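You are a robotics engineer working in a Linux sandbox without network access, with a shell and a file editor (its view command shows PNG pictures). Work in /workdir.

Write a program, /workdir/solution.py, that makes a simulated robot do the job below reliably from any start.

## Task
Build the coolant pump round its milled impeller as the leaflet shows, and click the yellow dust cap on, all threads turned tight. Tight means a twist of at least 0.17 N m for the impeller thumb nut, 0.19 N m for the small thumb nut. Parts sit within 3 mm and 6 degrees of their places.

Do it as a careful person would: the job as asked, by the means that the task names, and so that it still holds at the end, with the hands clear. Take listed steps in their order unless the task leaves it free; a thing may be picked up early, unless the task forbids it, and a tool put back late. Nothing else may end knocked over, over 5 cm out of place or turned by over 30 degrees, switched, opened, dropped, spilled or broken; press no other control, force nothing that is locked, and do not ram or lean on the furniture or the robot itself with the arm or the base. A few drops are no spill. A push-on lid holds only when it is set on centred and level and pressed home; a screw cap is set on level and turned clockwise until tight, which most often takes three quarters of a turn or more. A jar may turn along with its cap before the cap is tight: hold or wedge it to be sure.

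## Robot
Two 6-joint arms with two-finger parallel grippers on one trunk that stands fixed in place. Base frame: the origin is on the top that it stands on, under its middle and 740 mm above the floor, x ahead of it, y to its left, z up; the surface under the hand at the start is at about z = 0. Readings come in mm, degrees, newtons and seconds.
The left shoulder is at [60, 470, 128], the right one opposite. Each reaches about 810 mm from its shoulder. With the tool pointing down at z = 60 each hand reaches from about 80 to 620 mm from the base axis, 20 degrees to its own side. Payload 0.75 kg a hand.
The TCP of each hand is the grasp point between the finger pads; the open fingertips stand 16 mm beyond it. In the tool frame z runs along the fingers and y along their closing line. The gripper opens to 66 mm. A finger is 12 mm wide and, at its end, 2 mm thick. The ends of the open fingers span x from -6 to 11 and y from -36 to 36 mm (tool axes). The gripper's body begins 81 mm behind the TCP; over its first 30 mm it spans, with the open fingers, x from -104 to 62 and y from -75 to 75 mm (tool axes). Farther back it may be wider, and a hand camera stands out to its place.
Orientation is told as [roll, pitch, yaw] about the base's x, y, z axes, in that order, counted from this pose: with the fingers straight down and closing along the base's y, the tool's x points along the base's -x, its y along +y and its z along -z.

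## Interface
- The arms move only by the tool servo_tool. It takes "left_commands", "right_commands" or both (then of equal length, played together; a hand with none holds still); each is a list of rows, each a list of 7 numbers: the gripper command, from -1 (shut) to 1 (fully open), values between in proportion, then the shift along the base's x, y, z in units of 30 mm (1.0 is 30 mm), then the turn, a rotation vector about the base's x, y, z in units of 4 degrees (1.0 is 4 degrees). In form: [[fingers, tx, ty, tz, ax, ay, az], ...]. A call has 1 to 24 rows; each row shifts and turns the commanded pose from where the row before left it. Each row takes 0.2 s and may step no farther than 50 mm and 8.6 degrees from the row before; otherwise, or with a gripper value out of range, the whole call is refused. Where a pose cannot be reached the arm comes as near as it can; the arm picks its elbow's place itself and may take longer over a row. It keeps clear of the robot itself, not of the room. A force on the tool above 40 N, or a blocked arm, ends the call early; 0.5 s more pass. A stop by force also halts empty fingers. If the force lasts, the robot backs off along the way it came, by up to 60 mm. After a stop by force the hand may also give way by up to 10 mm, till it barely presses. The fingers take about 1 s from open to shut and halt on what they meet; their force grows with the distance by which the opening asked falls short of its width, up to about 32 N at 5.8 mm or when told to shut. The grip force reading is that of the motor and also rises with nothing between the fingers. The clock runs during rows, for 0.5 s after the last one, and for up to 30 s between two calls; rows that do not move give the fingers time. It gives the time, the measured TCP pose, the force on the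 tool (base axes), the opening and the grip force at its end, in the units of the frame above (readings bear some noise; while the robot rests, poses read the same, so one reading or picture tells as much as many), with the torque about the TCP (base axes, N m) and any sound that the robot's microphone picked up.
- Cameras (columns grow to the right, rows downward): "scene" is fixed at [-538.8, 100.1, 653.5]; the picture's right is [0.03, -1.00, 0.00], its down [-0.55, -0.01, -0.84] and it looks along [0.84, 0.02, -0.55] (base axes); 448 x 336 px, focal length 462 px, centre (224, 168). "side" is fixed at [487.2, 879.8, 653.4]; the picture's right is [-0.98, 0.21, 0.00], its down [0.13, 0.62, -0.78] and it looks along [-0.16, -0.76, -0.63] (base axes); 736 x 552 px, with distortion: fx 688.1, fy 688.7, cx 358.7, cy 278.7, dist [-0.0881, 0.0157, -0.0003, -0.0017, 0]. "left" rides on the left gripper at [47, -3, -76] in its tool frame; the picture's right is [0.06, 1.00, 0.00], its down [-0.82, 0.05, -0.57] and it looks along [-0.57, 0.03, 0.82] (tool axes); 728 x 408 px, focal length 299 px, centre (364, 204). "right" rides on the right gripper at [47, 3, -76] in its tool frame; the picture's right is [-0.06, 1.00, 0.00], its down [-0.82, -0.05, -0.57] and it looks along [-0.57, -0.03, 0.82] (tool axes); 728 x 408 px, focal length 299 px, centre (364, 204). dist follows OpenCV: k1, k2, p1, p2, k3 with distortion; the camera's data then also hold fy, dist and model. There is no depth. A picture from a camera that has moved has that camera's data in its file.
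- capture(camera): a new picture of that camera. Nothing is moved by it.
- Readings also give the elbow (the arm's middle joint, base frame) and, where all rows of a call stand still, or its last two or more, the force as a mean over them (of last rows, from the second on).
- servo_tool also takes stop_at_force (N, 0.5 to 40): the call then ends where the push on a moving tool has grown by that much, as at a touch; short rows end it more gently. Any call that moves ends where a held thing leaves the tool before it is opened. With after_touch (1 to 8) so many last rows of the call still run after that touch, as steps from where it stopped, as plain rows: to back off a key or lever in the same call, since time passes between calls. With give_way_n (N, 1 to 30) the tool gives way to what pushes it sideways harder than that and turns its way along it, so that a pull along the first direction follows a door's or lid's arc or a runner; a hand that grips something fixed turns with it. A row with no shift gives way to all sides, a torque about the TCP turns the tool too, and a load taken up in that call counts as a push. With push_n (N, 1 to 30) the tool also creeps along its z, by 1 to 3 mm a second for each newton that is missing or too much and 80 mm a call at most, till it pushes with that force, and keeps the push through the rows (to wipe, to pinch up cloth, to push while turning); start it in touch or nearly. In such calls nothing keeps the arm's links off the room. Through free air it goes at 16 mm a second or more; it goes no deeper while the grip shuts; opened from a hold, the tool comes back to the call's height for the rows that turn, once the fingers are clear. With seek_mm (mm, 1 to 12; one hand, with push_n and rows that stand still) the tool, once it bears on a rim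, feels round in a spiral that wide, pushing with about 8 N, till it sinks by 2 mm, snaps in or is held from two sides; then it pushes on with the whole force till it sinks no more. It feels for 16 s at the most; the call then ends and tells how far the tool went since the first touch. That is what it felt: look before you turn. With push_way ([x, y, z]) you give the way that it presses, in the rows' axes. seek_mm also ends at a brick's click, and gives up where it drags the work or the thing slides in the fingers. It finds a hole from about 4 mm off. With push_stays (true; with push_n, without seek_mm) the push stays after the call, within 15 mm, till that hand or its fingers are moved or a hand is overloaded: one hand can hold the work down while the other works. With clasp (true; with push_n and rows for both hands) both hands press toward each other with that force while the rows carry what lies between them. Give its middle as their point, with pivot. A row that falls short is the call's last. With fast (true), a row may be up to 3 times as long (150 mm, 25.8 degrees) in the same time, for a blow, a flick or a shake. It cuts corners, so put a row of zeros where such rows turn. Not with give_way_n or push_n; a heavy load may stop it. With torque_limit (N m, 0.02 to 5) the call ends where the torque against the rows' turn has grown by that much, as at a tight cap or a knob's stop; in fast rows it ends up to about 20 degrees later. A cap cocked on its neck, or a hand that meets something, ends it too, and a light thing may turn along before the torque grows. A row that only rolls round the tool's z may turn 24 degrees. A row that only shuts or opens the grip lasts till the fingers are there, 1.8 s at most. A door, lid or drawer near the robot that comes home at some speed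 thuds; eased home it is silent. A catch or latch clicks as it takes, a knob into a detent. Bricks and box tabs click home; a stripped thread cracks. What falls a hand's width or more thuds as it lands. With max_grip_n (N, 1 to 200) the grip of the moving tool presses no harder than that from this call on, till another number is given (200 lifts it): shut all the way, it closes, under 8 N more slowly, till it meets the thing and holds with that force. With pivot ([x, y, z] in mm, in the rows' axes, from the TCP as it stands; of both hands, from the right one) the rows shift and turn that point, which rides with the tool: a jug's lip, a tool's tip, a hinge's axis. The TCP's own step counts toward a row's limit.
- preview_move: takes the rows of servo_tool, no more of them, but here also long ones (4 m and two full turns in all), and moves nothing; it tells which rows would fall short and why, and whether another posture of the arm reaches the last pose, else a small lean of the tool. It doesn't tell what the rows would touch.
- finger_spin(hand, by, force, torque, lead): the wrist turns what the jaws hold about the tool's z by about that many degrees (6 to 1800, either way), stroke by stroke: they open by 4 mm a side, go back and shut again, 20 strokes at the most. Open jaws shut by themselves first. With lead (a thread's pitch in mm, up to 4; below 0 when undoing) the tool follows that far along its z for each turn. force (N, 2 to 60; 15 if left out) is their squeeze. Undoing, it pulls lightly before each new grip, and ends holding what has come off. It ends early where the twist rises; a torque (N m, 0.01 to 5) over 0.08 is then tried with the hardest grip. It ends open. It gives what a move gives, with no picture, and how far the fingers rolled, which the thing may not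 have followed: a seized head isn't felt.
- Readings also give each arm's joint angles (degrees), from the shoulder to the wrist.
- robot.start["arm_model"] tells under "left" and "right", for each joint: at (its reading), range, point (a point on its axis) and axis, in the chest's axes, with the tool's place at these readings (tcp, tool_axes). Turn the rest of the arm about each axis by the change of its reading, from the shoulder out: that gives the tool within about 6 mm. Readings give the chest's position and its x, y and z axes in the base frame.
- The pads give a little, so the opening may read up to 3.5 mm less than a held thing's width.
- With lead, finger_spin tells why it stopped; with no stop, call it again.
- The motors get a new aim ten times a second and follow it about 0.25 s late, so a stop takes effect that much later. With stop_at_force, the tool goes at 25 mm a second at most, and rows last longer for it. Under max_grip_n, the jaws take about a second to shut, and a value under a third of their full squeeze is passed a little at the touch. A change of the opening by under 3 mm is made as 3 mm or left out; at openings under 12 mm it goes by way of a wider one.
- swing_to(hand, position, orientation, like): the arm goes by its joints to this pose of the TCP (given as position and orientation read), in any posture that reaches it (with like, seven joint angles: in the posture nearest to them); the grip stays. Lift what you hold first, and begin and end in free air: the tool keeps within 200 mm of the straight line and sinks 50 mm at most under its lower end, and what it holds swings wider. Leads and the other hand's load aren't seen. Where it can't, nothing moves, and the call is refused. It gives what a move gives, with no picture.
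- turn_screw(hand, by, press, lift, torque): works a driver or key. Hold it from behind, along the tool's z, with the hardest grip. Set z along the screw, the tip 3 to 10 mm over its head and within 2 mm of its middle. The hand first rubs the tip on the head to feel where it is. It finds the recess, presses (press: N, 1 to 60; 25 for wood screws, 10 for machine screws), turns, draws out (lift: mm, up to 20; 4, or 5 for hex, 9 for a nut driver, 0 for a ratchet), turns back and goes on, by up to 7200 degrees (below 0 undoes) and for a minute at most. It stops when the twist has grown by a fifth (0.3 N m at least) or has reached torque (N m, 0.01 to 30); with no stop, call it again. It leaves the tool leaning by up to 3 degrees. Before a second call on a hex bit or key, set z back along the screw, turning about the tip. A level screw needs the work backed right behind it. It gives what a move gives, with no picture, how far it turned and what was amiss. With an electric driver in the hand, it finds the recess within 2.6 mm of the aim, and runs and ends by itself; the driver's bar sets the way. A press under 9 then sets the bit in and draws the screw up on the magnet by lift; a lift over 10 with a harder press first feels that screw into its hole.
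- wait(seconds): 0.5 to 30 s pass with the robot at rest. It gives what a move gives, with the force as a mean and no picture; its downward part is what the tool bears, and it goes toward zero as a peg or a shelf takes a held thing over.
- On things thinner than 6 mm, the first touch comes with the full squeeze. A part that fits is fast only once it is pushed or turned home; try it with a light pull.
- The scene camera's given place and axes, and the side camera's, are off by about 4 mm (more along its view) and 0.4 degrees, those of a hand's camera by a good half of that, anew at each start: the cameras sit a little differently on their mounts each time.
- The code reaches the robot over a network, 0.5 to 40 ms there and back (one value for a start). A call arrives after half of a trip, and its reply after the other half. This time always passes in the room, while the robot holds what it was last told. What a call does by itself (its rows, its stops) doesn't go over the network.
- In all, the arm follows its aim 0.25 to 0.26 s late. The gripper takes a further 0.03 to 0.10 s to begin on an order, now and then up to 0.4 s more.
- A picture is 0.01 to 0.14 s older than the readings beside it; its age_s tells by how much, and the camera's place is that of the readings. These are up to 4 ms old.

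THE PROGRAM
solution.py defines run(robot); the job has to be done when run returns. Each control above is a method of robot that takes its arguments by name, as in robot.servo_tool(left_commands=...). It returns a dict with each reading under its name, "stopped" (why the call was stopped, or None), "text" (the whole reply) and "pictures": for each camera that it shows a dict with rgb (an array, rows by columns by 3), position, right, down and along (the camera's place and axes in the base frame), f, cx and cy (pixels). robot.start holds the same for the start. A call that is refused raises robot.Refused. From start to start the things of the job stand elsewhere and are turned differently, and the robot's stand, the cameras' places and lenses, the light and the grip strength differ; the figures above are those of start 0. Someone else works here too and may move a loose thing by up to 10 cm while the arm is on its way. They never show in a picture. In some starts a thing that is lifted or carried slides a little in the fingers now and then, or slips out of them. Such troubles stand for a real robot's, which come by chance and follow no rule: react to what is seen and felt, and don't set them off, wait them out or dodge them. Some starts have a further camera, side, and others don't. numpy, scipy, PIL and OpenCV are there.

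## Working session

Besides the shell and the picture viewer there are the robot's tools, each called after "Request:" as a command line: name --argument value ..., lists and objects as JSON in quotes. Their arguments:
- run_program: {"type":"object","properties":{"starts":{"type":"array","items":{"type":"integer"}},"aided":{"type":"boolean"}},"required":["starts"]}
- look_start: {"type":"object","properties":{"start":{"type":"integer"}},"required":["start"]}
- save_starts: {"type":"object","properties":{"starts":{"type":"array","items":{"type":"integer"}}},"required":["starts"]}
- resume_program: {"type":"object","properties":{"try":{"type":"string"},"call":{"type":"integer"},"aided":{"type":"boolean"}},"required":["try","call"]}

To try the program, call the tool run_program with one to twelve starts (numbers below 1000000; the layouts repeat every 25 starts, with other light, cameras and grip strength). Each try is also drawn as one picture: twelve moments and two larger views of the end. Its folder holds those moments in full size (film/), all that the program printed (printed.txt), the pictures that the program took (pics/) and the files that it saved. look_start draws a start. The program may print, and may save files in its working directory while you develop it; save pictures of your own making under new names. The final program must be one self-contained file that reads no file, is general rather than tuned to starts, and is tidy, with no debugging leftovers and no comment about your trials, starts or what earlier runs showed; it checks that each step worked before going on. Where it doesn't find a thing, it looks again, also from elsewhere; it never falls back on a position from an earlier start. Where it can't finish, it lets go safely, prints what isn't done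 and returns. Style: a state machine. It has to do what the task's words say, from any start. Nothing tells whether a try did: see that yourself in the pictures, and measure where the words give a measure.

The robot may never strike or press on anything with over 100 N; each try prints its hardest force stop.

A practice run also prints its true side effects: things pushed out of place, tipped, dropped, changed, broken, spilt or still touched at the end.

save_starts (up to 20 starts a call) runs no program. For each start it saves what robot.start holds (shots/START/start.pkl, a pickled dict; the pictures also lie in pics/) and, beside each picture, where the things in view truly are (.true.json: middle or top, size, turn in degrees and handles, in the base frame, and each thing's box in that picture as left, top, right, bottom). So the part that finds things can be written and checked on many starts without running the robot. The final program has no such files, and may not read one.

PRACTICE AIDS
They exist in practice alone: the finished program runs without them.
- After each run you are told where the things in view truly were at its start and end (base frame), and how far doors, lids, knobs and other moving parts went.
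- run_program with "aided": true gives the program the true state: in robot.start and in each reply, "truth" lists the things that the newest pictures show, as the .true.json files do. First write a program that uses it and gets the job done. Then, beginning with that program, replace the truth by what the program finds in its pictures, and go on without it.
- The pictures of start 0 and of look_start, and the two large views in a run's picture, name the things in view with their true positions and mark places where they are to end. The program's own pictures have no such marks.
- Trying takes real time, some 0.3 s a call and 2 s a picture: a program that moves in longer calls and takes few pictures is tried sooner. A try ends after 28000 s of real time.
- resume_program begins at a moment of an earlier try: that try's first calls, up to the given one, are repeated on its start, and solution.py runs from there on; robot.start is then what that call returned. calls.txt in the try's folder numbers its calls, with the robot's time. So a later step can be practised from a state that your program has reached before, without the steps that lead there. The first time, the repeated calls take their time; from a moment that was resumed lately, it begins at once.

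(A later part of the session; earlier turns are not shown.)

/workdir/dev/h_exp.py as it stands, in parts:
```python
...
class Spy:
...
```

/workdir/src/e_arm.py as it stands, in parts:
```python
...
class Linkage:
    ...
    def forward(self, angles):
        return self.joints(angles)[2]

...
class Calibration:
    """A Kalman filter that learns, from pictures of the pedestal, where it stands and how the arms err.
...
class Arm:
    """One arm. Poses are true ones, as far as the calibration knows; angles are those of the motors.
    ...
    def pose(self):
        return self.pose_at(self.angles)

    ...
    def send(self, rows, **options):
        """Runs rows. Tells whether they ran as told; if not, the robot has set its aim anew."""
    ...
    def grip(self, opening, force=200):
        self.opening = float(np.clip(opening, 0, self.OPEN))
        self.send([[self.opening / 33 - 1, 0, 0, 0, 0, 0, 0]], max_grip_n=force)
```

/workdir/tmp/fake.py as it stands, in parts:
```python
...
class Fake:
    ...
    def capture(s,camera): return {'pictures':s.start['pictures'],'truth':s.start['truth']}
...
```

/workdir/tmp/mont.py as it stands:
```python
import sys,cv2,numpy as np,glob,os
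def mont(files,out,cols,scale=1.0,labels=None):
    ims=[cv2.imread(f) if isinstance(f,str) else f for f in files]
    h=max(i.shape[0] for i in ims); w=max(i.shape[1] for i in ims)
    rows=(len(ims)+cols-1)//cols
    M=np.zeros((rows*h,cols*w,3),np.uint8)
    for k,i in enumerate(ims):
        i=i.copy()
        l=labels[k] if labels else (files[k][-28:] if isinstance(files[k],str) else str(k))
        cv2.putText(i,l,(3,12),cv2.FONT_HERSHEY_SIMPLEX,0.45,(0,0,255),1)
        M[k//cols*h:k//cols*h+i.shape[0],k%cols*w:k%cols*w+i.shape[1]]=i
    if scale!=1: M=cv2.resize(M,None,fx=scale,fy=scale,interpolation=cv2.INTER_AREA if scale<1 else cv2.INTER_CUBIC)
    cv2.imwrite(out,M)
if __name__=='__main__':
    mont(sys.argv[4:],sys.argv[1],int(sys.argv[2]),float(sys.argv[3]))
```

```bash
cd /workdir; cat dev/h_exp.py dev/x_lab.py dev/x_one.py dev/build.sh
```

```text
# experiment helpers (aided)
import pickle,time
np.set_printoptions(suppress=True,precision=2,linewidth=200)
KINDS={'shaft seal':SEAL,'bronze spacer':SPACER,'milled impeller':IMPELLER,'dowel pin':PIN,'pump casing':CASING,'inlet cover':COVER,'impeller thumb nut':IMPELLER_NUT,'dust cap':CAP,'small thumb nut':NUT,'pump pedestal':PEDESTAL,'dowel holder':HOLDER}
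class Spy:
    def __init__(s,robot): s.r=robot; s.start=robot.start; s.Refused=robot.Refused; s.truth=robot.start.get('truth'); s.n=0; s.pics=[]
    def __getattr__(s,name):
        f=getattr(s.r,name)
        def g(**k):
            r=f(**k); s.n+=1; s.last=r
            if r.get('truth'): s.truth=r['truth']
            return r
        return g
def level(T): return pose(T[:3,3],righting(T[:3,2])@T[:3,:3])
def grasp_pose(point,turn,tilt=0,tip=TIP): return pose(point,rot_z(turn)@DOWN@rot([0,tilt,0]))@pose(-np.array(tip))
class Lab:
    def __init__(s,robot):
        s.robot=robot=Spy(robot); s.cal=Calibration(); s.arms={h:Arm(robot,h,s.cal) for h in MOUNTS}; s.room=Room(s.arms.values())
        s.th={}
        for t in robot.truth:
            c=t['centre']
            if t['name']=='leaflet':
                T=pose([c[0],c[1],0],rot_z(t['yaw']))
                s.room.fixtures+=[(solid(boxes=[(0,0,0,212,4,0,308)]),T@pose([0,-96,0],rot([-30,0,0]))),(solid(boxes=[(0,250,0,900,100,0,1200)]),T)]
            elif t['name'] in KINDS:
                k=KINDS[t['name']]; th=Thing(k,pose([c[0],c[1],t['foot_top_z'][0]],rot_z(t['yaw']))); s.th.setdefault(k,[]).append(th); s.room.things.append(th)
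        s.ped=s.th[PEDESTAL][0]; s.cal.pedestal_anew(s.ped.T); s.log=[]
        for a in s.arms.values(): print('mount',a.find_mount(Picture(robot.start['pictures'][a.hand])) if a.hand in robot.start['pictures'] and a.width>60 else a.find_mount(a.look()))
    def say(s,*a): print(f'[{s.robot.n}]',*a)
    def tell(s,name,where=''):
        for t in s.robot.truth:
            if t['name']==name: s.say('   truth',where,name,carry(inverse(s.truth_ped()),t['centre']),'yaw',t['yaw'],'tilt',t['tilt'],t['foot_top_z'])
    def truth_ped(s):
        t=[t for t in s.robot.truth if t['name']=='pump pedestal'][0]; return pose([*t['centre'][:2],0],rot_z(t['yaw']))
    def travel(s,arm,T):
        path,gap=s.room.route(arm,arm.angles_for(T) if T.ndim==2 else T); ok=arm.follow(path)
        if not ok or gap<10: s.say('travel',ok,gap,arm.reply['text'][:200] if not ok else '')
    def park(s,arm):
        sh=arm.linkage.shoulder; b=-45*np.sign(sh[1])
        s.travel(arm,pose(sh*[1,1,0]+polar(210,b,250),rot_z(b)@DOWN))
    def look(s,arm):
        pic=arm.look(); s.log.append(dict(n=s.robot.n,hand=arm.hand,camera=pic.camera,mount=arm.mount,width=arm.width,angles=arm.angles,truth=s.robot.truth,ped=s.cal.pedestal(),held=arm.held,data={k:v for k,v in s.robot.last['pictures'][arm.hand].items()})); return pic
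    def see_ped(s,arm,pic,reach=0):
        T=inverse(pic.camera)@s.cal.pedestal(); scr=[(arm.load.shape,inverse(arm.mount)@arm.held)] if arm.load else []
        f=pic.search(s.ped.shape,T,(30,30,10,5,5,8),reach,turns=(-6,-3,0,3,6),screens=scr) if reach else pic.fit(s.ped.shape,T,(5,5,5,2,2,2),screens=scr)
        ok=f.share>.35 and s.cal.learn(arm,f,60); s.ped.T=s.cal.pedestal(); assert f.share>.25 or 'Fake' in str(s.robot.r),f.share
        if reach or not ok or arm.surprise>8: s.say(f' ped share {f.share:.2f} n {f.count:.0f} surprise {getattr(arm,"surprise",0):.1f}',step_between(T,f.T)); return ok
    def calibrate(s,arm):
        c=s.ped.T[:3,3]; b=bearing(c-arm.linkage.shoulder); d=norm((c-arm.linkage.shoulder)[:2])
        for k,turn in enumerate((0,70,-70)):
            s.travel(arm,pose(c-polar(max(d-520,0),b)-polar(60,b+turn)+[0,0,185],rot_z(b+turn)@DOWN))
            s.see_ped(arm,s.look(arm),60 if k==0 else 15)
        s.say('offsets',s.cal.errors(arm)[0],s.cal.pedestal()[:2,3],bearing(s.cal.pedestal()[:3,0]))
    def spot(s,arm,th,reach,turns=(0,)):
        pic=s.look(arm); T=inverse(pic.camera)@th.T
        if th.kind is PIN:
            ho=s.th[HOLDER][0]; pins=[p for p in s.th[PIN] if p in s.room.things]; sh=ho.shape; xs=[25*np.sign(carry(inverse(ho.T),p.T[:3,3])[0]) for p in pins]
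            for x in xs: sh=sh.joined(PIN.shape,0,4,(x,0))
            U=inverse(pic.camera)@ho.T; g=pic.search(sh,U,(20,20,2,.4,.4,10),reach,(-6,-3,0,3,6)); ho.T=level(pic.camera@g.T)
            for p,x in zip(pins,xs): p.T=ho.T@pose([x,0,4])
            T=inverse(pic.camera)@th.T; f=pic.fit(th.shape,T,(.6,.6,.2,2,2,.1),(2.5,1.5,1.5),screens=[(ho.shape,g.T)])
            s.say(f' spot holder share {g.share:.2f}',step_between(U,g.T),f'pin {f.share:.2f}',step_between(T,f.T)); th.T=pic.camera@f.T; return f
        f=pic.search(th.shape,T,(20,20,2,.4,.4,10 if th.kind.period else .1),reach,turns,tries=3 if len(turns)<10 else 6)
        s.say(f' spot {th.kind.name} share {f.share:.2f}',step_between(T,f.T)); th.T=level(pic.camera@f.T); return f
    def choose(s,arm,poses,width,but=(),load=True,lifts=(0,20,45)):
        best=None
        for key,T in poses:
            q=np.array([arm.angles_for(shifted(T,[0,0,z])) for z in lifts])
            if not arm.allows(q).all(): continue
            g=s.room.clearance(arm,q,width,but,load).min(); v=min(g,12)-abs(q[0,5])/40
            if best is None or v>best[0]: best=(v,key,g,q[0])
        s.say(' choose gap',round(best[2],1),best[3]); return best[1]
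    def in_hand(s,arm,pic,spread=(2,.6,2,3,3,3),reaches=(6,3,1.5,1.5)):
        th=arm.load; back=inverse(arm.mount); T=back@arm.held
        R=arm.held[:3,:3]; sp=np.r_[np.sqrt((R.T**2)@np.square(spread[:3])),spread[3:]]
        if not th.kind.period: sp[5]=.1
        f=pic.fit(th.shape,T,sp,reaches); arm.held=arm.mount@f.T
        s.say(f' held share {f.share:.2f} grip at',carry(arm.held,[0,0,th.kind.grip_z]),'axis',np.degrees(arm.held[:2,2]),'step',step_between(T,f.T),'w',arm.width); return f
    def sink(s,arm,T,point,least=1.):
        m=arm.miss(T,point); m[2]=min(m[2],-least); arm.creep(m)
    def pick(s,arm,th,grasps=None,tip=TIP,opening=None,turns=(0,),keep=lambda G:True):
        k=th.kind; opening=opening or min(66,k.width+22)
        grasps=grasps or [grasp_pose([0,0,k.grip_z],t,0,tip) for t in range(0,360,15)]
        but=[th]+(s.th[HOLDER] if k is PIN else [])
        G=s.choose(arm,[(G,th.T@G) for G in grasps if keep(G)],opening,but); deep=k.height-k.grip_z
        arm.opening=66; s.travel(arm,shifted(th.T@G,[0,0,deep+(50 if k.radius<30 else 90)]))
        s.spot(arm,th,30,turns)
        if len(turns)>1:
            G=s.choose(arm,[(G,th.T@G) for G in grasps if keep(G)],opening,but); s.travel(arm,shifted(th.T@G,[0,0,deep+50])); s.spot(arm,th,10)
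        arm.opening=opening; arm.glide(shifted(th.T@G,[0,0,deep+22]))
        s.sink(arm,shifted(th.T@G,[0,0,deep+10]),tip); s.spot(arm,th,6)
        for h in (deep+3,deep/2+1,2.5,0.3): s.sink(arm,shifted(th.T@G,[0,0,h]),tip,.3); s.say('  sink',h,step_between(shifted(th.T@G,[0,0,h]),arm.pose))
        arm.grip(0,k.squeeze); assert arm.width>3; s.say(' gripped',arm.width,arm.reply[arm.hand+'_grasp_force'],arm.force)
        arm.load,arm.held=th,inverse(arm.pose)@th.T
        arm.held[1,3]-=carry(arm.held,carry(G,tip))[1]
        s.in_hand(arm,s.look(arm))
        arm.rise(arm.pose[2,3]+50,8); s.in_hand(arm,s.look(arm),(2,.6,2,5,5,3),(10,6,3,1.5,1.5)); s.tell([n for n,q in KINDS.items() if q is k][0],'lifted')
    def align(s,arm,seat,turns,entry,opening=None):
        """seat: pose of the part in the pedestal frame; entry: height of its foot above the seat where it meets"""
        k=arm.load.kind
        seat=s.choose(arm,[(seat@pose(axes=rot_z(t)),s.ped.T@seat@pose(axes=rot_z(t))@inverse(arm.held)) for t in turns],opening or arm.width+8,load=False)
        goal=lambda h: s.cal.pedestal()@pose([0,0,h])@seat@inverse(arm.held)
        top=max(entry+40,STUD_TOP+20-seat[2,3])
        s.travel(arm,goal(top)); pic=s.look(arm); s.in_hand(arm,pic,(1,.5,1,2,2,2)); s.see_ped(arm,pic,15)
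        def off(h): s.say(' off',h,-arm.miss(goal(entry+h),arm.held[:3,3])@rot_z(arm.angles[0]),rotvec((arm.pose@inverse(goal(0)))[:3,:3]))
        for attempt in range(3):
            arm.glide(goal(entry+28)); off(28); arm.glide(goal(entry+20)); off(20)
            for h in (14,9,5,2):
                s.sink(arm,goal(entry+h),arm.held[:3,3])
                if h<10: s.see_ped(arm,s.look(arm))
                off(h)
            if norm(arm.miss(goal(entry),arm.held[:3,3])[:2])<.9: break
            arm.glide(goal(entry+38))
        return goal,seat
    def lower(s,arm,goal,entry,end,step=8,stuck_max=2):
        stuck=0; height=lambda: -arm.miss(goal(0),arm.held[:3,3])[2]
        while height()>end+.4:
            h0=height(); d=3 if h0>entry-4 or h0<6 else min(step,h0-3); m=arm.miss(goal(0),arm.held[:3,3])*(1 if h0>entry else 0); m[2]=-d; ok=arm.creep(m)
            s.say('  lower',d,-arm.miss(goal(0),arm.held[:3,3])@rot_z(arm.angles[0]),arm.force,arm.width,'' if ok else arm.reply['stopped'])
            if h0-height()<.35*d:
                stuck+=1
                if stuck>=stuck_max: break
            else: stuck=0
        return height()
    def release(s,arm,extra=8,lift=70):
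        arm.grip(arm.width+extra); th=arm.load; arm.load=None; arm.rise(max(arm.pose[2,3]+30,145)); s.look(arm); s.tell([n for n,k in KINDS.items() if k is th.kind][0],'released')
    def fitted(s,th,seat):
        s.room.things.remove(th); s.ped.shape=s.ped.shape.joined(th.shape,bearing(seat[:3,0]),seat[2,3],seat[:2,3],.5)
    def save(s): pickle.dump(s.log,open('log.pkl','wb'))
def run(robot):
    L=Lab(robot); left,right=L.arms['left'],L.arms['right']
    name=lambda k:[n for n,q in KINDS.items() if q is k][0]
    def put(arm,th,seat,turns,entry,end=-6,**o):
        goal,seat=L.align(arm,seat,turns,entry)
        L.lower(arm,goal,entry,end,**o); L.look(arm); L.tell(name(th.kind)); return seat
    try:
        L.park(right); L.calibrate(left)
        for kind,z in ((SEAL,40),(SPACER,49)):
            th=L.th[kind][0]; L.pick(left,th); seat=put(left,th,pose([0,0,z]),range(0,360,10),SHAFT_TOP-z,step=20); L.release(left); L.fitted(th,seat)
        L.park(left); L.calibrate(right)
        for th,a in zip(L.th[PIN],HOLES):
            L.pick(right,th); seat=put(right,th,pose(polar(HOLE_CIRCLE,a,26)),range(0,360,10),14,-8); L.release(right); L.fitted(th,seat)
        L.park(right)
        th=L.th[IMPELLER][0]; L.pick(left,th,turns=range(0,60,5)); seat=put(left,th,pose([0,0,58]),range(30,390,60),SHAFT_TOP-58,step=5); L.release(left); L.fitted(th,seat)
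        L.park(left)
        th=L.th[IMPELLER_NUT][0]; L.pick(right,th,tip=TIP*[0,1,1]); seat=put(right,th,pose([0,0,89]),range(0,360,10),SHAFT_TOP-89,stuck_max=1)
        for k in range(3):
            r=L.robot.finger_spin(hand='right',by=1800,force=15,torque=.25,lead=1.25); right.take_readings(r); L.say(r['text'].split('chest axes')[-1][40:],r['right_position'],r['right_orientation'],r['right_width'],r['right_wrist_torque']); L.look(right); L.tell(name(th.kind))
            if r['stopped']: break
    finally: L.save()
#!/bin/bash
# build.sh [extra files]: concatenates the sources (and an experiment) into solution.py
cd /workdir; cat src/*.py "$@" > solution.py; python3 -c "import ast;ast.parse(open('solution.py').read())"
```

```bash
cd /workdir; tail -40 runs/011_start14/printed.txt; tail -8 runs/011_start14/calls.txt | cut -c1-400; ls runs/011_start14; cat tmp/fake.py; cat dev/lib.py
```

```text
[266]   lower 3 [-0.1   0.2   0.54] [  3.3 -11.4   7.5] 20.9 
[267]   lower 3 [0.67 0.14 0.25] [  5.3 -17.   11.8] 20.9 
[268]   lower 3 [1.09 0.04 0.06] [  4.8 -13.7  14.2] 20.9 
[269]    truth  milled impeller [-0.  0. 73.] yaw 45.0 tilt 0 [58.0, 89.0]
[272]    truth released milled impeller [-0.  0. 73.] yaw 45.0 tilt 0 [58.0, 89.0]
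[273]  choose gap 45.9 [ 50.18  22.05 100.88  -0.35  56.84  -6.47]
[275]  spot impeller thumb nut share 0.60 [ 2.65 -0.12 -1.67  0.06 -0.1   0.  ]
[278]  spot impeller thumb nut share 0.65 [-0.23 -0.03  0.08  0.05 -0.12  0.  ]
[279]   sink 20.5 [-0.33 -0.6  -0.44 -0.54  0.1  -0.2 ]
[280]   sink 9.75 [ 0.13 -0.13  0.39 -0.52  0.1  -0.18]
[281]   sink 2.5 [-1.43 -0.54  0.44 -0.52  0.   -0.17]
[282]   sink 0.3 [ 0.71  0.02  0.73 -0.51  0.2  -0.16]
[283]  gripped 20.9 22.5 [0.3 0.8 6.4]
[284]  held share 0.47 grip at [-1.05 -0.1  13.79] axis [-0.16  0.75] step [ 0.12 -0.28  0.38 -0.37 -0.34 -0.  ] w 20.9
[286]  held share 0.56 grip at [-1.16 -0.09 13.76] axis [0.58 0.66] step [-0.01  0.16  0.03  0.75  0.09  0.  ] w 20.9
[286]    truth lifted impeller thumb nut [  1.41 178.19  60.  ] yaw -36.0 tilt 1 [49.0, 71.0]
[286]  choose gap 4.6 [71.99 24.67 78.17  0.31 77.31  4.54]
[288]  held share 0.57 grip at [-1.26 -0.08 13.88] axis [0.45 0.62] step [-0.02  0.09 -0.13 -0.13  0.03 -0.  ] w 20.9
[288]  ped share 0.67 n 142 surprise 2.1 [ 0.09  0.2  -0.01 -0.1  -0.17 -0.13]
[289]  off 28 [ 0.62  0.98 -0.44] [-0.03  0.29  0.46]
[290]  off 20 [-0.41 -0.3  -0.64] [-0.02  0.06  0.14]
[291]  off 14 [-0.23  0.26  2.27] [0.2  0.07 0.03]
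[293]  off 9 [0.16 0.29 2.87] [ 0.59 -0.01  0.19]
[295]  off 5 [-0.21  0.26  1.35] [ 0.78 -0.1   0.16]
[297]  off 2 [-1.12  0.18 -0.07] [ 0.74 -0.09  0.12]
[299]  off 28 [-1.35  0.59 -0.46] [-0.11  0.19  0.17]
[300]  off 20 [0.02 0.44 4.84] [0.17 0.07 0.16]
[301]  off 14 [-0.11 -0.05 -0.55] [0.21 0.16 0.13]
[303]  off 9 [ 0.25 -0.43  0.07] [0.18 0.14 0.17]
[305]  off 5 [-0.18 -0.47 -0.18] [0.18 0.13 0.2 ]
[307]  off 2 [ 0.27 -0.41  0.82] [0.18 0.12 0.2 ]
[308]   lower 3 [-0.01 -0.24  8.94] [0.6 1.5 4.9] 20.9 
[309]   lower 3 [0.17 0.21 6.74] [ 1.5  5.7 10.8] 20.9 
[310]   lower 3 [0.54 0.1  6.24] [ 3.1  7.4 17.1] 21.2 
[311]    truth  impeller thumb nut [ -0.   0. 107.] yaw -23.0 tilt 0 [96.0, 117.0]
[312] 0, 0.0, 1.0]]
fingers rolled: 153.0
strokes: 5
stopped: the arm has no room for the strokes [205.8, -20.7, 118.6] [-0.7, 0.5, -85.6] 20.9 [0.13, 0.1, -0.01]
[313]    truth  impeller thumb nut [ -0.   0. 106.] yaw -165.0 tilt 0 [96.0, 117.0]
306 292.1 s servo_tool
307 292.1 s capture
308 293.1 s servo_tool
309 294.0 s servo_tool
310 294.9 s servo_tool
311 294.9 s capture
312 326.3 s finger_spin
313 326.3 s capture
calls.txt
film
film.png
log.pkl
pics
printed.txt
solution.py
# dry run of the planning parts against a kinematic stand-in
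import sys,pickle,json,numpy as np
from scipy.spatial.transform import Rotation as R
sys.path.insert(0,'/workdir'); import solution as S
class Fake:
    class Refused(Exception): pass
    def __init__(s,n):
        s.start=pickle.load(open(f'/workdir/shots/{n}/start.pkl','rb')); s.start['truth']=pickle.load(open('/workdir/tmp/truth.pkl','rb'))[n]; s.st={k:v for k,v in s.start.items()}
    def servo_tool(s,**k):
        for h in('left','right'):
            rows=k.get(h+'_commands')
            if not rows: continue
            assert len(rows)<=24
            p=np.array(s.st[h+'_position'],float); r=R.from_euler('xyz',s.st[h+'_orientation'],degrees=True)
            for row in rows:
                assert np.linalg.norm(row[1:4])*30<=50 and np.linalg.norm(row[4:])*4<=8.6 and abs(row[0])<=1,row
                p=p+30*np.array(row[1:4]); r=R.from_rotvec(4*np.array(row[4:]),degrees=True)*r
            s.st[h+'_position']=p; s.st[h+'_orientation']=r.as_euler('xyz',degrees=True); s.st[h+'_width']=max(33*(rows[-1][0]+1),20)
        return {**s.st,'stopped':None,'text':''}
    def capture(s,camera): return {'pictures':s.start['pictures'],'truth':s.start['truth']}
    def __getattr__(s,n): return lambda **k:{**s.st,'stopped':None,'text':''}
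import os; os.chdir('/workdir/tmp'); S.run(Fake(int(sys.argv[1])))
import sys,glob,pickle,json,time
sys.path.insert(0,'/workdir/tmp')
for _f in sorted(glob.glob('/workdir/src/*.py')): exec(compile(open(_f).read(),_f,'exec'))
np.set_printoptions(suppress=True,precision=2,linewidth=190)
from mont import mont
def overlay(pic,items,s=2,box=None,gam=1.):
    im=cv2.resize(pic.rgb[:,:,::-1],None,fx=s,fy=s,interpolation=cv2.INTER_CUBIC)
    if gam!=1: im=cv2.convertScaleAbs((im/255.)**gam*255)
    for it in items:
        sh,T=it[:2]; scr=it[2] if len(it)>2 else ()
        _,P,uv,n,w=pic.visible_edges(sh,T,scr)
        if not len(uv): continue
        off,st,br=pic.find_edges(uv,n,1.5)
        for p,o,t in zip(uv,off,st):
            cv2.circle(im,tuple(int(x) for x in np.round(((p+.5)*s-.5)*16)),int(16*max(1,s/3)),(0,255,0) if abs(o)<.8 and t>3 else (0,0,255),-1,cv2.LINE_AA,4)
    if box: im=im[int(box[1]*s):int(box[3]*s),int(box[0]*s):int(box[2]*s)]
    return im
def read_pose(r,h): return pose(r[h+'_position'],Rotation.from_euler('xyz',r[h+'_orientation'],degrees=True).as_matrix()@DOWN)
def shape_fit(make,par,free,views,rounds=6,reach=(3,2,1.5,1.5,1.5,1.5),spread=(30,30,30,8,8,8),sig=2.,verbose=True):
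    """views: list of [pic,T,extra]; joint GN over shape params and poses"""
    par=dict(par); p0=dict(par)
    for it in range(rounds):
        A=np.eye(len(free))/sig**2; bb=np.array([(p0[k]-par[k])/sig**2 for k in free]); sc=[]
        for v in views:
            pic=v[0]; ex=v[2:] ; sh=make(par,*ex)
            f=pic.fit(sh,v[1],spread,reaches=(reach[min(it,len(reach)-1)],)); v[1]=T=f.T; sc.append(f.share)
            idx,P,uv,n,w=pic.visible_edges(sh,T); r=reach[min(it,len(reach)-1)]
            if len(idx)<8: continue
            off,st,br=pic.find_edges(uv,n,r); eye=inverse(T)[:3,3]
            Js=[]
            for k in free:
                P2=make({**par,k:par[k]+.01},*ex).edges(eye)[0][idx]; Js.append(((pic.project(carry(T,P2))-uv)*n).sum(1)/.01)
            Jp=[((pic.project(carry(nudge(T,np.eye(6)[i]*.01),P))-uv)*n).sum(1)/.01 for i in range(6)]+[-br]
            Js=np.array(Js).T; Jp=np.array(Jp).T
            W=w*st**2/(st**2+9)/(1+(off/(r/2.5))**2)**2/.25
            Hp=Jp.T@(Jp*W[:,None])+np.diag(1/np.r_[spread,.25]**2); C=Js.T@(Jp*W[:,None]); Hi=np.linalg.inv(Hp)
            A+=Js.T@(Js*W[:,None])-C@Hi@C.T; bb+=Js.T@(W*off)-C@Hi@(Jp.T@(W*off))
        d=np.linalg.solve(A,bb)
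        for k,x in zip(free,d): par[k]+=x
    if verbose:
        sd=np.sqrt(np.diag(np.linalg.inv(A)))
        print('share',np.round(sc,2)); print(', '.join(f'{k}={par[k]:.2f}±{s:.2f}' for k,s in zip(free,sd)))
    return par
```

View /workdir/runs/011_start14/film.png

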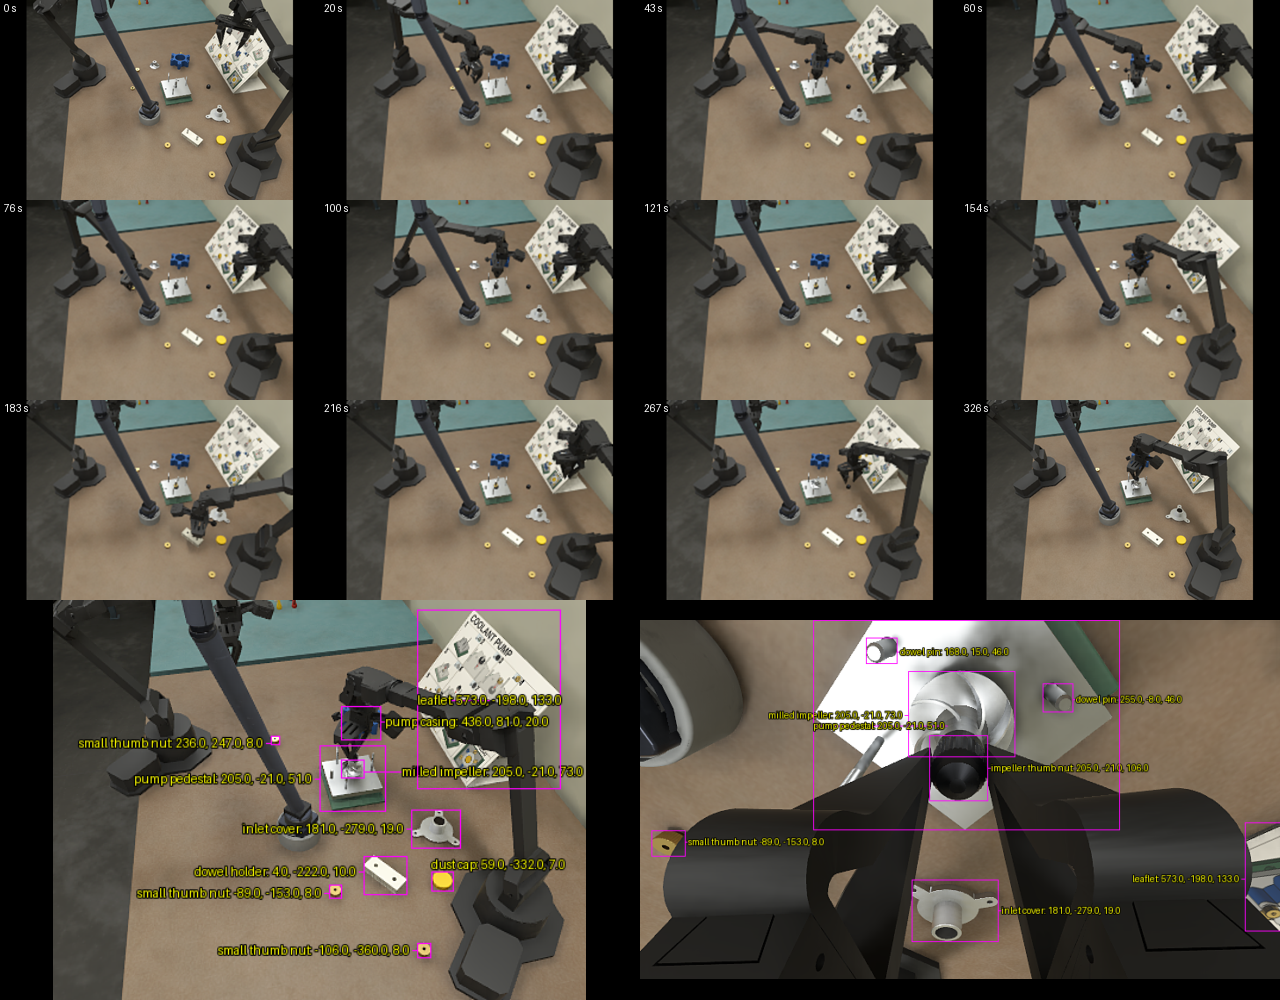

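```bash
cd /workdir; cat > dev/x_spin.py <<'EOF'
def run(robot):
    robot=Spy(robot); cal=Calibration(); arm=Arm(robot,'right',cal); arm.opening=0
    def tr():
        robot.capture(camera='right')
        return [(t['name'][:8],t['centre'],t['yaw'],t['tilt']) for t in robot.truth if t['name'] in('impeller thumb nut','milled impeller','pump pedestal')]
    def show(tag):
        r=arm.reply; print(robot.n,tag,np.array(r['right_position']),arm.angles[5].round(1),'w',arm.width,r['right_grasp_force'],'F',arm.force,'T',np.array(r['right_wrist_torque']),r['stopped'] or '',r.get('sound') or '')
    def roll(by,step=20,**o):
        n=int(abs(by)/step+.999); z=arm.linkage.forward(arm.angles+arm.lead)[:3,2]
        return arm.send([[arm.opening/33-1,0,0,0,*(z*by/n/4).tolist()]]*n,**o)
    show('start'); print(robot.start.keys())
    z0=arm.pose[2,3]
    roll(140-arm.angles[5],torque_limit=.25); show('first'); print(tr())
    arm.send([[-1,0,0,4/30,0,0,0]]); show('relieve')
    for k in range(10):
        arm.grip(31); show('open')
        roll(-140-arm.angles[5]); show('back')
        want=max(z0-7,z0-1.0*(k+1))
        if arm.pose[2,3]>want+.7: arm.send([[arm.opening/33-1,0,0,(want-arm.pose[2,3])/30,0,0,0]]); show('sink')
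        arm.grip(0); show('shut')
        ok=roll(140-arm.angles[5],step=12,torque_limit=.15); show('turn'); print(tr())
        if not ok: break
    for k in range(10):
        if arm.angles[5]>150: break
        roll(3); show('more')
    print(tr()); print(arm.reply['text'])
EOF
dev/build.sh dev/h_exp.py dev/x_spin.py
```

```text
(no output)
```

Request:
resume_program --try "011_start14" --call 311 --aided true

```text
start 14: the program ran to its end; ended at 378 s after 44 calls; force stops 0; side effects: pm impeller is still touched; pm spinner is still touched; picture: runs/012_start14/film.png
truly, at the start (base frame, mm): shaft seal middle [84.0, 21.0, 5.0], turned 111.0 degrees; bronze spacer middle [107.0, 183.0, 5.0], turned 159.0 degrees; milled impeller middle [330.0, 192.0, 16.0], turned 78.0 degrees; dowel pin middle [7.0, -196.0, 24.0], turned -100.0 degrees; dowel pin middle [-2.0, -245.0, 24.0], turned -100.0 degrees; pump casing middle [436.0, 81.0, 20.0], turned -7.0 degrees; inlet cover middle [181.0, -279.0, 19.0], turned 166.0 degrees; impeller thumb nut middle [332.0, -151.0, 11.0], turned -36.0 degrees; dust cap middle [59.0, -332.0, 7.0], turned 148.0 degrees; small thumb nut middle [236.0, 247.0, 8.0], turned 94.0 degrees; small thumb nut middle [-89.0, -153.0, 8.0], turned -49.0 degrees; small thumb nut middle [-106.0, -360.0, 8.0], turned 151.0 degrees; pump pedestal middle [205.0, -21.0, 51.0], turned -135.0 degrees; leaflet middle [573.0, -198.0, 133.0], turned -135.0 degrees; dowel holder middle [2.0, -220.0, 10.0], turned -100.0 degrees
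truly, at the end (base frame, mm): shaft seal middle [205.0, -22.0, 45.0], turned -5.0 degrees; bronze spacer middle [205.0, -22.0, 54.0], turned 176.0 degrees; milled impeller middle [205.0, -22.0, 74.0], turned 45.0 degrees; dowel pin middle [255.0, -8.0, 46.0], turned -125.0 degrees; dowel pin middle [168.0, 15.0, 46.0], turned -135.0 degrees; pump casing middle [436.0, 81.0, 20.0], turned -7.0 degrees; inlet cover middle [181.0, -279.0, 19.0], turned 166.0 degrees; impeller thumb nut middle [205.0, -22.0, 102.0], turned -114.0 degrees; dust cap middle [59.0, -332.0, 7.0], turned 148.0 degrees; small thumb nut middle [236.0, 247.0, 8.0], turned 94.0 degrees; small thumb nut middle [-89.0, -153.0, 8.0], turned -49.0 degrees; small thumb nut middle [-106.0, -360.0, 8.0], turned 151.0 degrees; pump pedestal middle [205.0, -22.0, 51.0], turned -135.0 degrees; dowel holder middle [4.0, -222.0, 10.0], turned -101.0 degrees; leaflet middle [573.0, -198.0, 133.0], turned -135.0 degrees
.07  0.02]  
[('milled i', [205.0, -22.0, 74.0], 43.0, 0), ('impeller', [205.0, -22.0, 102.0], -56.0, 0), ('pump ped', [205.0, -22.0, 51.0], -135.0, 0)]
29 open [205.6 -19.8 108.4] 139.3 w 31.3 0.1 F [2.5 7.4 2.8] T [-0.28  0.06  0.  ]  
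30 back [204.5 -22.3 106.8] -139.1 w 31.3 0.1 F [2.4 7.3 2.6] T [-0.23  0.13  0.01]  
31 shut [203.1 -21.3 106.7] -139.3 w 20.9 21.7 F [2.5 7.5 2.2] T [-0.25  0.07  0.  ]  
32 turn [201.2 -18.9 107.1] -101.7 w 21.5 21.7 F [2.6 7.  6.1] T [ 0.43 -0.22 -0.05] stopped in row 4 (right hand): the torque grew by the amount asked; the commanded pose is now the measured one 
[('milled i', [205.0, -22.0, 74.0], 39.0, 1), ('impeller', [205.0, -22.0, 102.0], -83.0, 0), ('pump ped', [205.0, -22.0, 51.0], -135.0, 0)]
34 more [201.2 -18.8 107.1] -99.9 w 21.5 21.8 F [-1.1 -3.3 -0.2] T [0.08 0.07 0.16]  
35 more [201.3 -18.5 107.1] -96.5 w 21.5 21.6 F [ 4.9 12.2  7.1] T [-0.13  0.16  0.09]  
36 more [201.  -18.  106.8] -93.2 w 21.5 22.3 F [1.1 3.2 0.8] T [0.42 0.04 0.11]  
37 more [201.1 -17.9 106.8] -90.7 w 21.5 22.1 F [-0.1  2.4  0.2] T [-0.01  0.01  0.19]  
38 more [201.1 -17.6 106.8] -87.3 w 21.5 21.8 F [-2.4 -6.3  0.8] T [0.34 0.01 0.08]  
39 more [201.5 -17.6 106.9] -84.5 w 21.5 21.9 F [2.2 5.9 1.3] T [-0.13  0.16  0.1 ]  
40 more [201.6 -17.4 106.8] -81.4 w 21.5 22.2 F [ 0.1 -0.3 -0.1] T [0.04 0.11 0.06]  
41 more [201.7 -17.3 106.8] -78.4 w 21.5 21.8 F [-0.5 -0.5  0.4] T [-0.02  0.16  0.06]  
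42 more [201.5 -17.2 106.7] -74.9 w 21.2 22.3 F [2.6 9.9 0.8] T [-0.19  0.18  0.06]  
43 more [201.6 -17.  106.7] -71.9 w 21.2 21.9 F [ 2.   5.  -0.8] T [-0.11  0.12  0.06]  
[('milled i', [205.0, -22.0, 74.0], 45.0, 1), ('impeller', [205.0, -22.0, 102.0], -114.0, 0), ('pump ped', [205.0, -22.0, 51.0], -135.0, 0)]
time: 377.7
left_position: [204.5, 328.7, 256.0]
left_orientation: [0.8, -0.6, -48.8]
left_ft_force: [0.6, 0.3, 0.5]
left_wrist_torque: [0.01, -0.01, 0.0]
left_width: 29.0
left_grasp_force: 0.0
left_joint angles: [45.1, -29.8, 0.0, 112.6, -0.8, 96.7, -3.8]
left_elbow: [-8.9, 539.0, 417.9]
right_position: [201.6, -17.0, 106.7]
right_orientation: [7.3, 1.4, 144.1]
right_ft_force: [2.0, 5.0, -0.8]
right_wrist_torque: [-0.11, 0.12, 0.06]
right_width: 21.2
right_grasp_force: 21.9
right_joint angles: [72.2, 30.8, 0.0, 68.9, 0.9, 87.7, -71.9]
right_elbow: [121.9, -274.9, 355.0]
right joints allow a turn about the tool's z of: [240.0, -100.0]
chest position: [0.0, -0.2, 128.1]
chest axes: [[1.0, 0.0, 0.0], [0.0, 1.0, 0.0], [0.0, 0.0, 1.0]]
```

```bash
cd /workdir; head -48 runs/012_start14/printed.txt | cut -c1-260; cat runs/012_start14/calls.txt | tail -45 | head -30
```

```text
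0 start [205.  -21.3 115.4] 4.4 w 21.2 21.4 F [ 2.9  6.9 17.3] T [-0.44  0.18 -0.02]  
dict_keys(['stopped', 'text', 'time', 'left_position', 'left_orientation', 'left_ft_force', 'left_wrist_torque', 'left_width', 'left_grasp_force', 'left_joint angles', 'left_elbow', 'right_position', 'right_orientation', 'right_ft_force', 'right_wrist_torque',
1 first [204.9 -19.6 114.9] 140.0 w 20.9 22.3 F [-0.6  0.5  4.9] T [-0.07  0.07  0.03]  
[('milled i', [205.0, -21.0, 73.0], 45.0, 0), ('impeller', [205.0, -21.0, 106.0], -158.0, 0), ('pump ped', [205.0, -21.0, 51.0], -135.0, 0)]
3 relieve [205.  -19.6 114.9] 140.3 w 20.9 22.0 F [-2.5 -6.8 -4.1] T [ 0.6  -0.15  0.04]  
4 open [204.9 -19.6 114.8] 140.3 w 31.0 0.1 F [2.2 5.6 2.7] T [-0.32  0.03  0.  ]  
5 back [202.6 -22.4 107.1] -139.6 w 31.0 0.0 F [-0.6 -4.3 -2.6] T [ 0.38 -0.06 -0.04]  
6 shut [201.3 -22.6 107.5] -140.3 w 20.6 22.2 F [ -5.4 -10.2  -1.4] T [ 0.42 -0.19 -0.06]  
7 turn [205.8 -20.9 108.3] 138.6 w 20.6 21.9 F [ 6.  13.7  5.4] T [-0.27  0.13  0.04]  
[('milled i', [205.0, -21.0, 73.0], 45.0, 0), ('impeller', [205.0, -21.0, 105.0], -84.0, 0), ('pump ped', [205.0, -21.0, 51.0], -135.0, 0)]
9 open [205.6 -21.  108.2] 138.7 w 30.7 0.1 F [2.4 6.9 3.8] T [-0.3   0.03  0.01]  
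10 back [204.2 -21.9 108.9] -138.1 w 30.7 0.1 F [1.6 6.7 3.5] T [-0.27  0.15  0.  ]  
11 shut [203.2 -21.2 107.2] -138.7 w 20.6 21.5 F [ 3.3 11.7  4.1] T [-0.34  0.11 -0.07]  
12 turn [206.1 -20.6 107.9] 138.8 w 20.9 21.6 F [ 5.9 13.3  7.1] T [-0.25  0.12  0.03]  
[('milled i', [205.0, -21.0, 73.0], 43.0, 0), ('impeller', [205.0, -21.0, 105.0], 6.0, 0), ('pump ped', [205.0, -21.0, 51.0], -135.0, 0)]
14 open [204.4 -21.5 106.3] 139.0 w 30.7 0.0 F [ 3.2 10.8  3. ] T [-0.34  0.08  0.01]  
15 back [204.8 -22.3 107.8] -138.3 w 30.7 0.0 F [3.3 9.  3.9] T [-0.31  0.13  0.02]  
16 shut [203.3 -21.  107.8] -138.9 w 20.6 22.1 F [ 3.7 10.2  5. ] T [-0.32  0.14 -0.01]  
17 turn [206.  -19.9 108.1] 138.5 w 20.9 21.7 F [ 6.2 18.2  7.6] T [-0.26 -0.13  0.06]  
[('milled i', [205.0, -21.0, 74.0], 47.0, 0), ('impeller', [205.0, -21.0, 104.0], 95.0, 0), ('pump ped', [205.0, -21.0, 51.0], -135.0, 0)]
19 open [205.5 -19.8 108.2] 138.7 w 30.7 0.1 F [1.2 6.8 2.9] T [-0.33  0.07  0.  ]  
20 back [204.9 -22.8 109.1] -138.3 w 30.7 0.2 F [2.6 4.3 2.7] T [-0.2   0.08  0.  ]  
21 shut [203.3 -20.8 108.9] -138.7 w 20.6 21.7 F [ 4.1 12.8  5.5] T [-0.22  0.12 -0.03]  
22 turn [206.  -19.5 109.1] 138.6 w 21.2 21.9 F [ 6.2 18.2  9. ] T [-0.25 -0.06  0.04]  
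[('milled i', [205.0, -21.0, 73.0], 47.0, 0), ('impeller', [205.0, -21.0, 103.0], -146.0, 0), ('pump ped', [205.0, -21.0, 51.0], -135.0, 0)]
24 open [205.9 -19.5 109.1] 138.9 w 31.0 0.0 F [2.2 6.8 2.7] T [-0.28 -0.02  0.02]  
25 back [204.4 -22.1 107.5] -138.6 w 31.0 0.1 F [4.  9.9 2.5] T [-0.3   0.16 -0.03]  
26 shut [203.  -21.1 106.9] -139.2 w 20.9 21.4 F [ 3.4 11.5  3.5] T [-0.3   0.1  -0.01]  
27 turn [206.1 -19.9 108.4] 139.1 w 21.2 22.2 F [ 6.8 19.5  8.7] T [-0.15  0.07  0.02]  
[('milled i', [205.0, -22.0, 74.0], 43.0, 0), ('impeller', [205.0, -22.0, 102.0], -56.0, 0), ('pump ped', [205.0, -22.0, 51.0], -135.0, 0)]
29 open [205.6 -19.8 108.4] 139.3 w 31.3 0.1 F [2.5 7.4 2.8] T [-0.28  0.06  0.  ]  
30 back [204.5 -22.3 106.8] -139.1 w 31.3 0.1 F [2.4 7.3 2.6] T [-0.23  0.13  0.01]  
31 shut [203.1 -21.3 106.7] -139.3 w 20.9 21.7 F [2.5 7.5 2.2] T [-0.25  0.07  0.  ]  
32 turn [201.2 -18.9 107.1] -101.7 w 21.5 21.7 F [2.6 7.  6.1] T [ 0.43 -0.22 -0.05] stopped in row 4 (right hand): the torque grew by the amount asked; the commanded pose is now the measured one 
[('milled i', [205.0, -22.0, 74.0], 39.0, 1), ('impeller', [205.0, -22.0, 102.0], -83.0, 0), ('pump ped', [205.0, -22.0, 51.0], -135.0, 0)]
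34 more [201.2 -18.8 107.1] -99.9 w 21.5 21.8 F [-1.1 -3.3 -0.2] T [0.08 0.07 0.16]  
35 more [201.3 -18.5 107.1] -96.5 w 21.5 21.6 F [ 4.9 12.2  7.1] T [-0.13  0.16  0.09]  
36 more [201.  -18.  106.8] -93.2 w 21.5 22.3 F [1.1 3.2 0.8] T [0.42 0.04 0.11]  
37 more [201.1 -17.9 106.8] -90.7 w 21.5 22.1 F [-0.1  2.4  0.2] T [-0.01  0.01  0.19]  
38 more [201.1 -17.6 106.8] -87.3 w 21.5 21.8 F [-2.4 -6.3  0.8] T [0.34 0.01 0.08]  
39 more [201.5 -17.6 106.9] -84.5 w 21.5 21.9 F [2.2 5.9 1.3] T [-0.13  0.16  0.1 ]  
40 more [201.6 -17.4 106.8] -81.4 w 21.5 22.2 F [ 0.1 -0.3 -0.1] T [0.04 0.11 0.06]  
41 more [201.7 -17.3 106.8] -78.4 w 21.5 21.8 F [-0.5 -0.5  0.4] T [-0.02  0.16  0.06]  
42 more [201.5 -17.2 106.7] -74.9 w 21.2 22.3 F [2.6 9.9 0.8] T [-0.19  0.18  0.06]  
43 more [201.6 -17.  106.7] -71.9 w 21.2 21.9 F [ 2.   5.  -0.8] T [-0.11  0.12  0.06]  
[('milled i', [205.0, -22.0, 74.0], 45.0, 1), ('impeller', [205.0, -22.0, 102.0], -114.0, 0), ('pump ped', [205.0, -22.0, 51.0], -135.0, 0)]
time: 377.7
left_position: [204.5, 328.7, 256.0]
311 294.9 s capture
312 297.0 s servo_tool
313 297.0 s capture
314 297.8 s servo_tool
315 299.1 s servo_tool
316 302.7 s servo_tool
317 303.6 s servo_tool
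318 310.1 s servo_tool
319 310.2 s capture
320 311.9 s servo_tool
321 315.3 s servo_tool
322 316.4 s servo_tool
323 324.2 s servo_tool
324 324.2 s capture
325 325.1 s servo_tool
326 328.5 s servo_tool
327 329.4 s servo_tool
328 335.9 s servo_tool
329 336.0 s capture
330 337.8 s servo_tool
331 341.1 s servo_tool
332 342.0 s servo_tool
333 348.2 s servo_tool
334 348.2 s capture
335 350.0 s servo_tool
336 353.3 s servo_tool
337 354.4 s servo_tool
338 361.4 s servo_tool
339 361.4 s capture
340 363.2 s servo_tool
```

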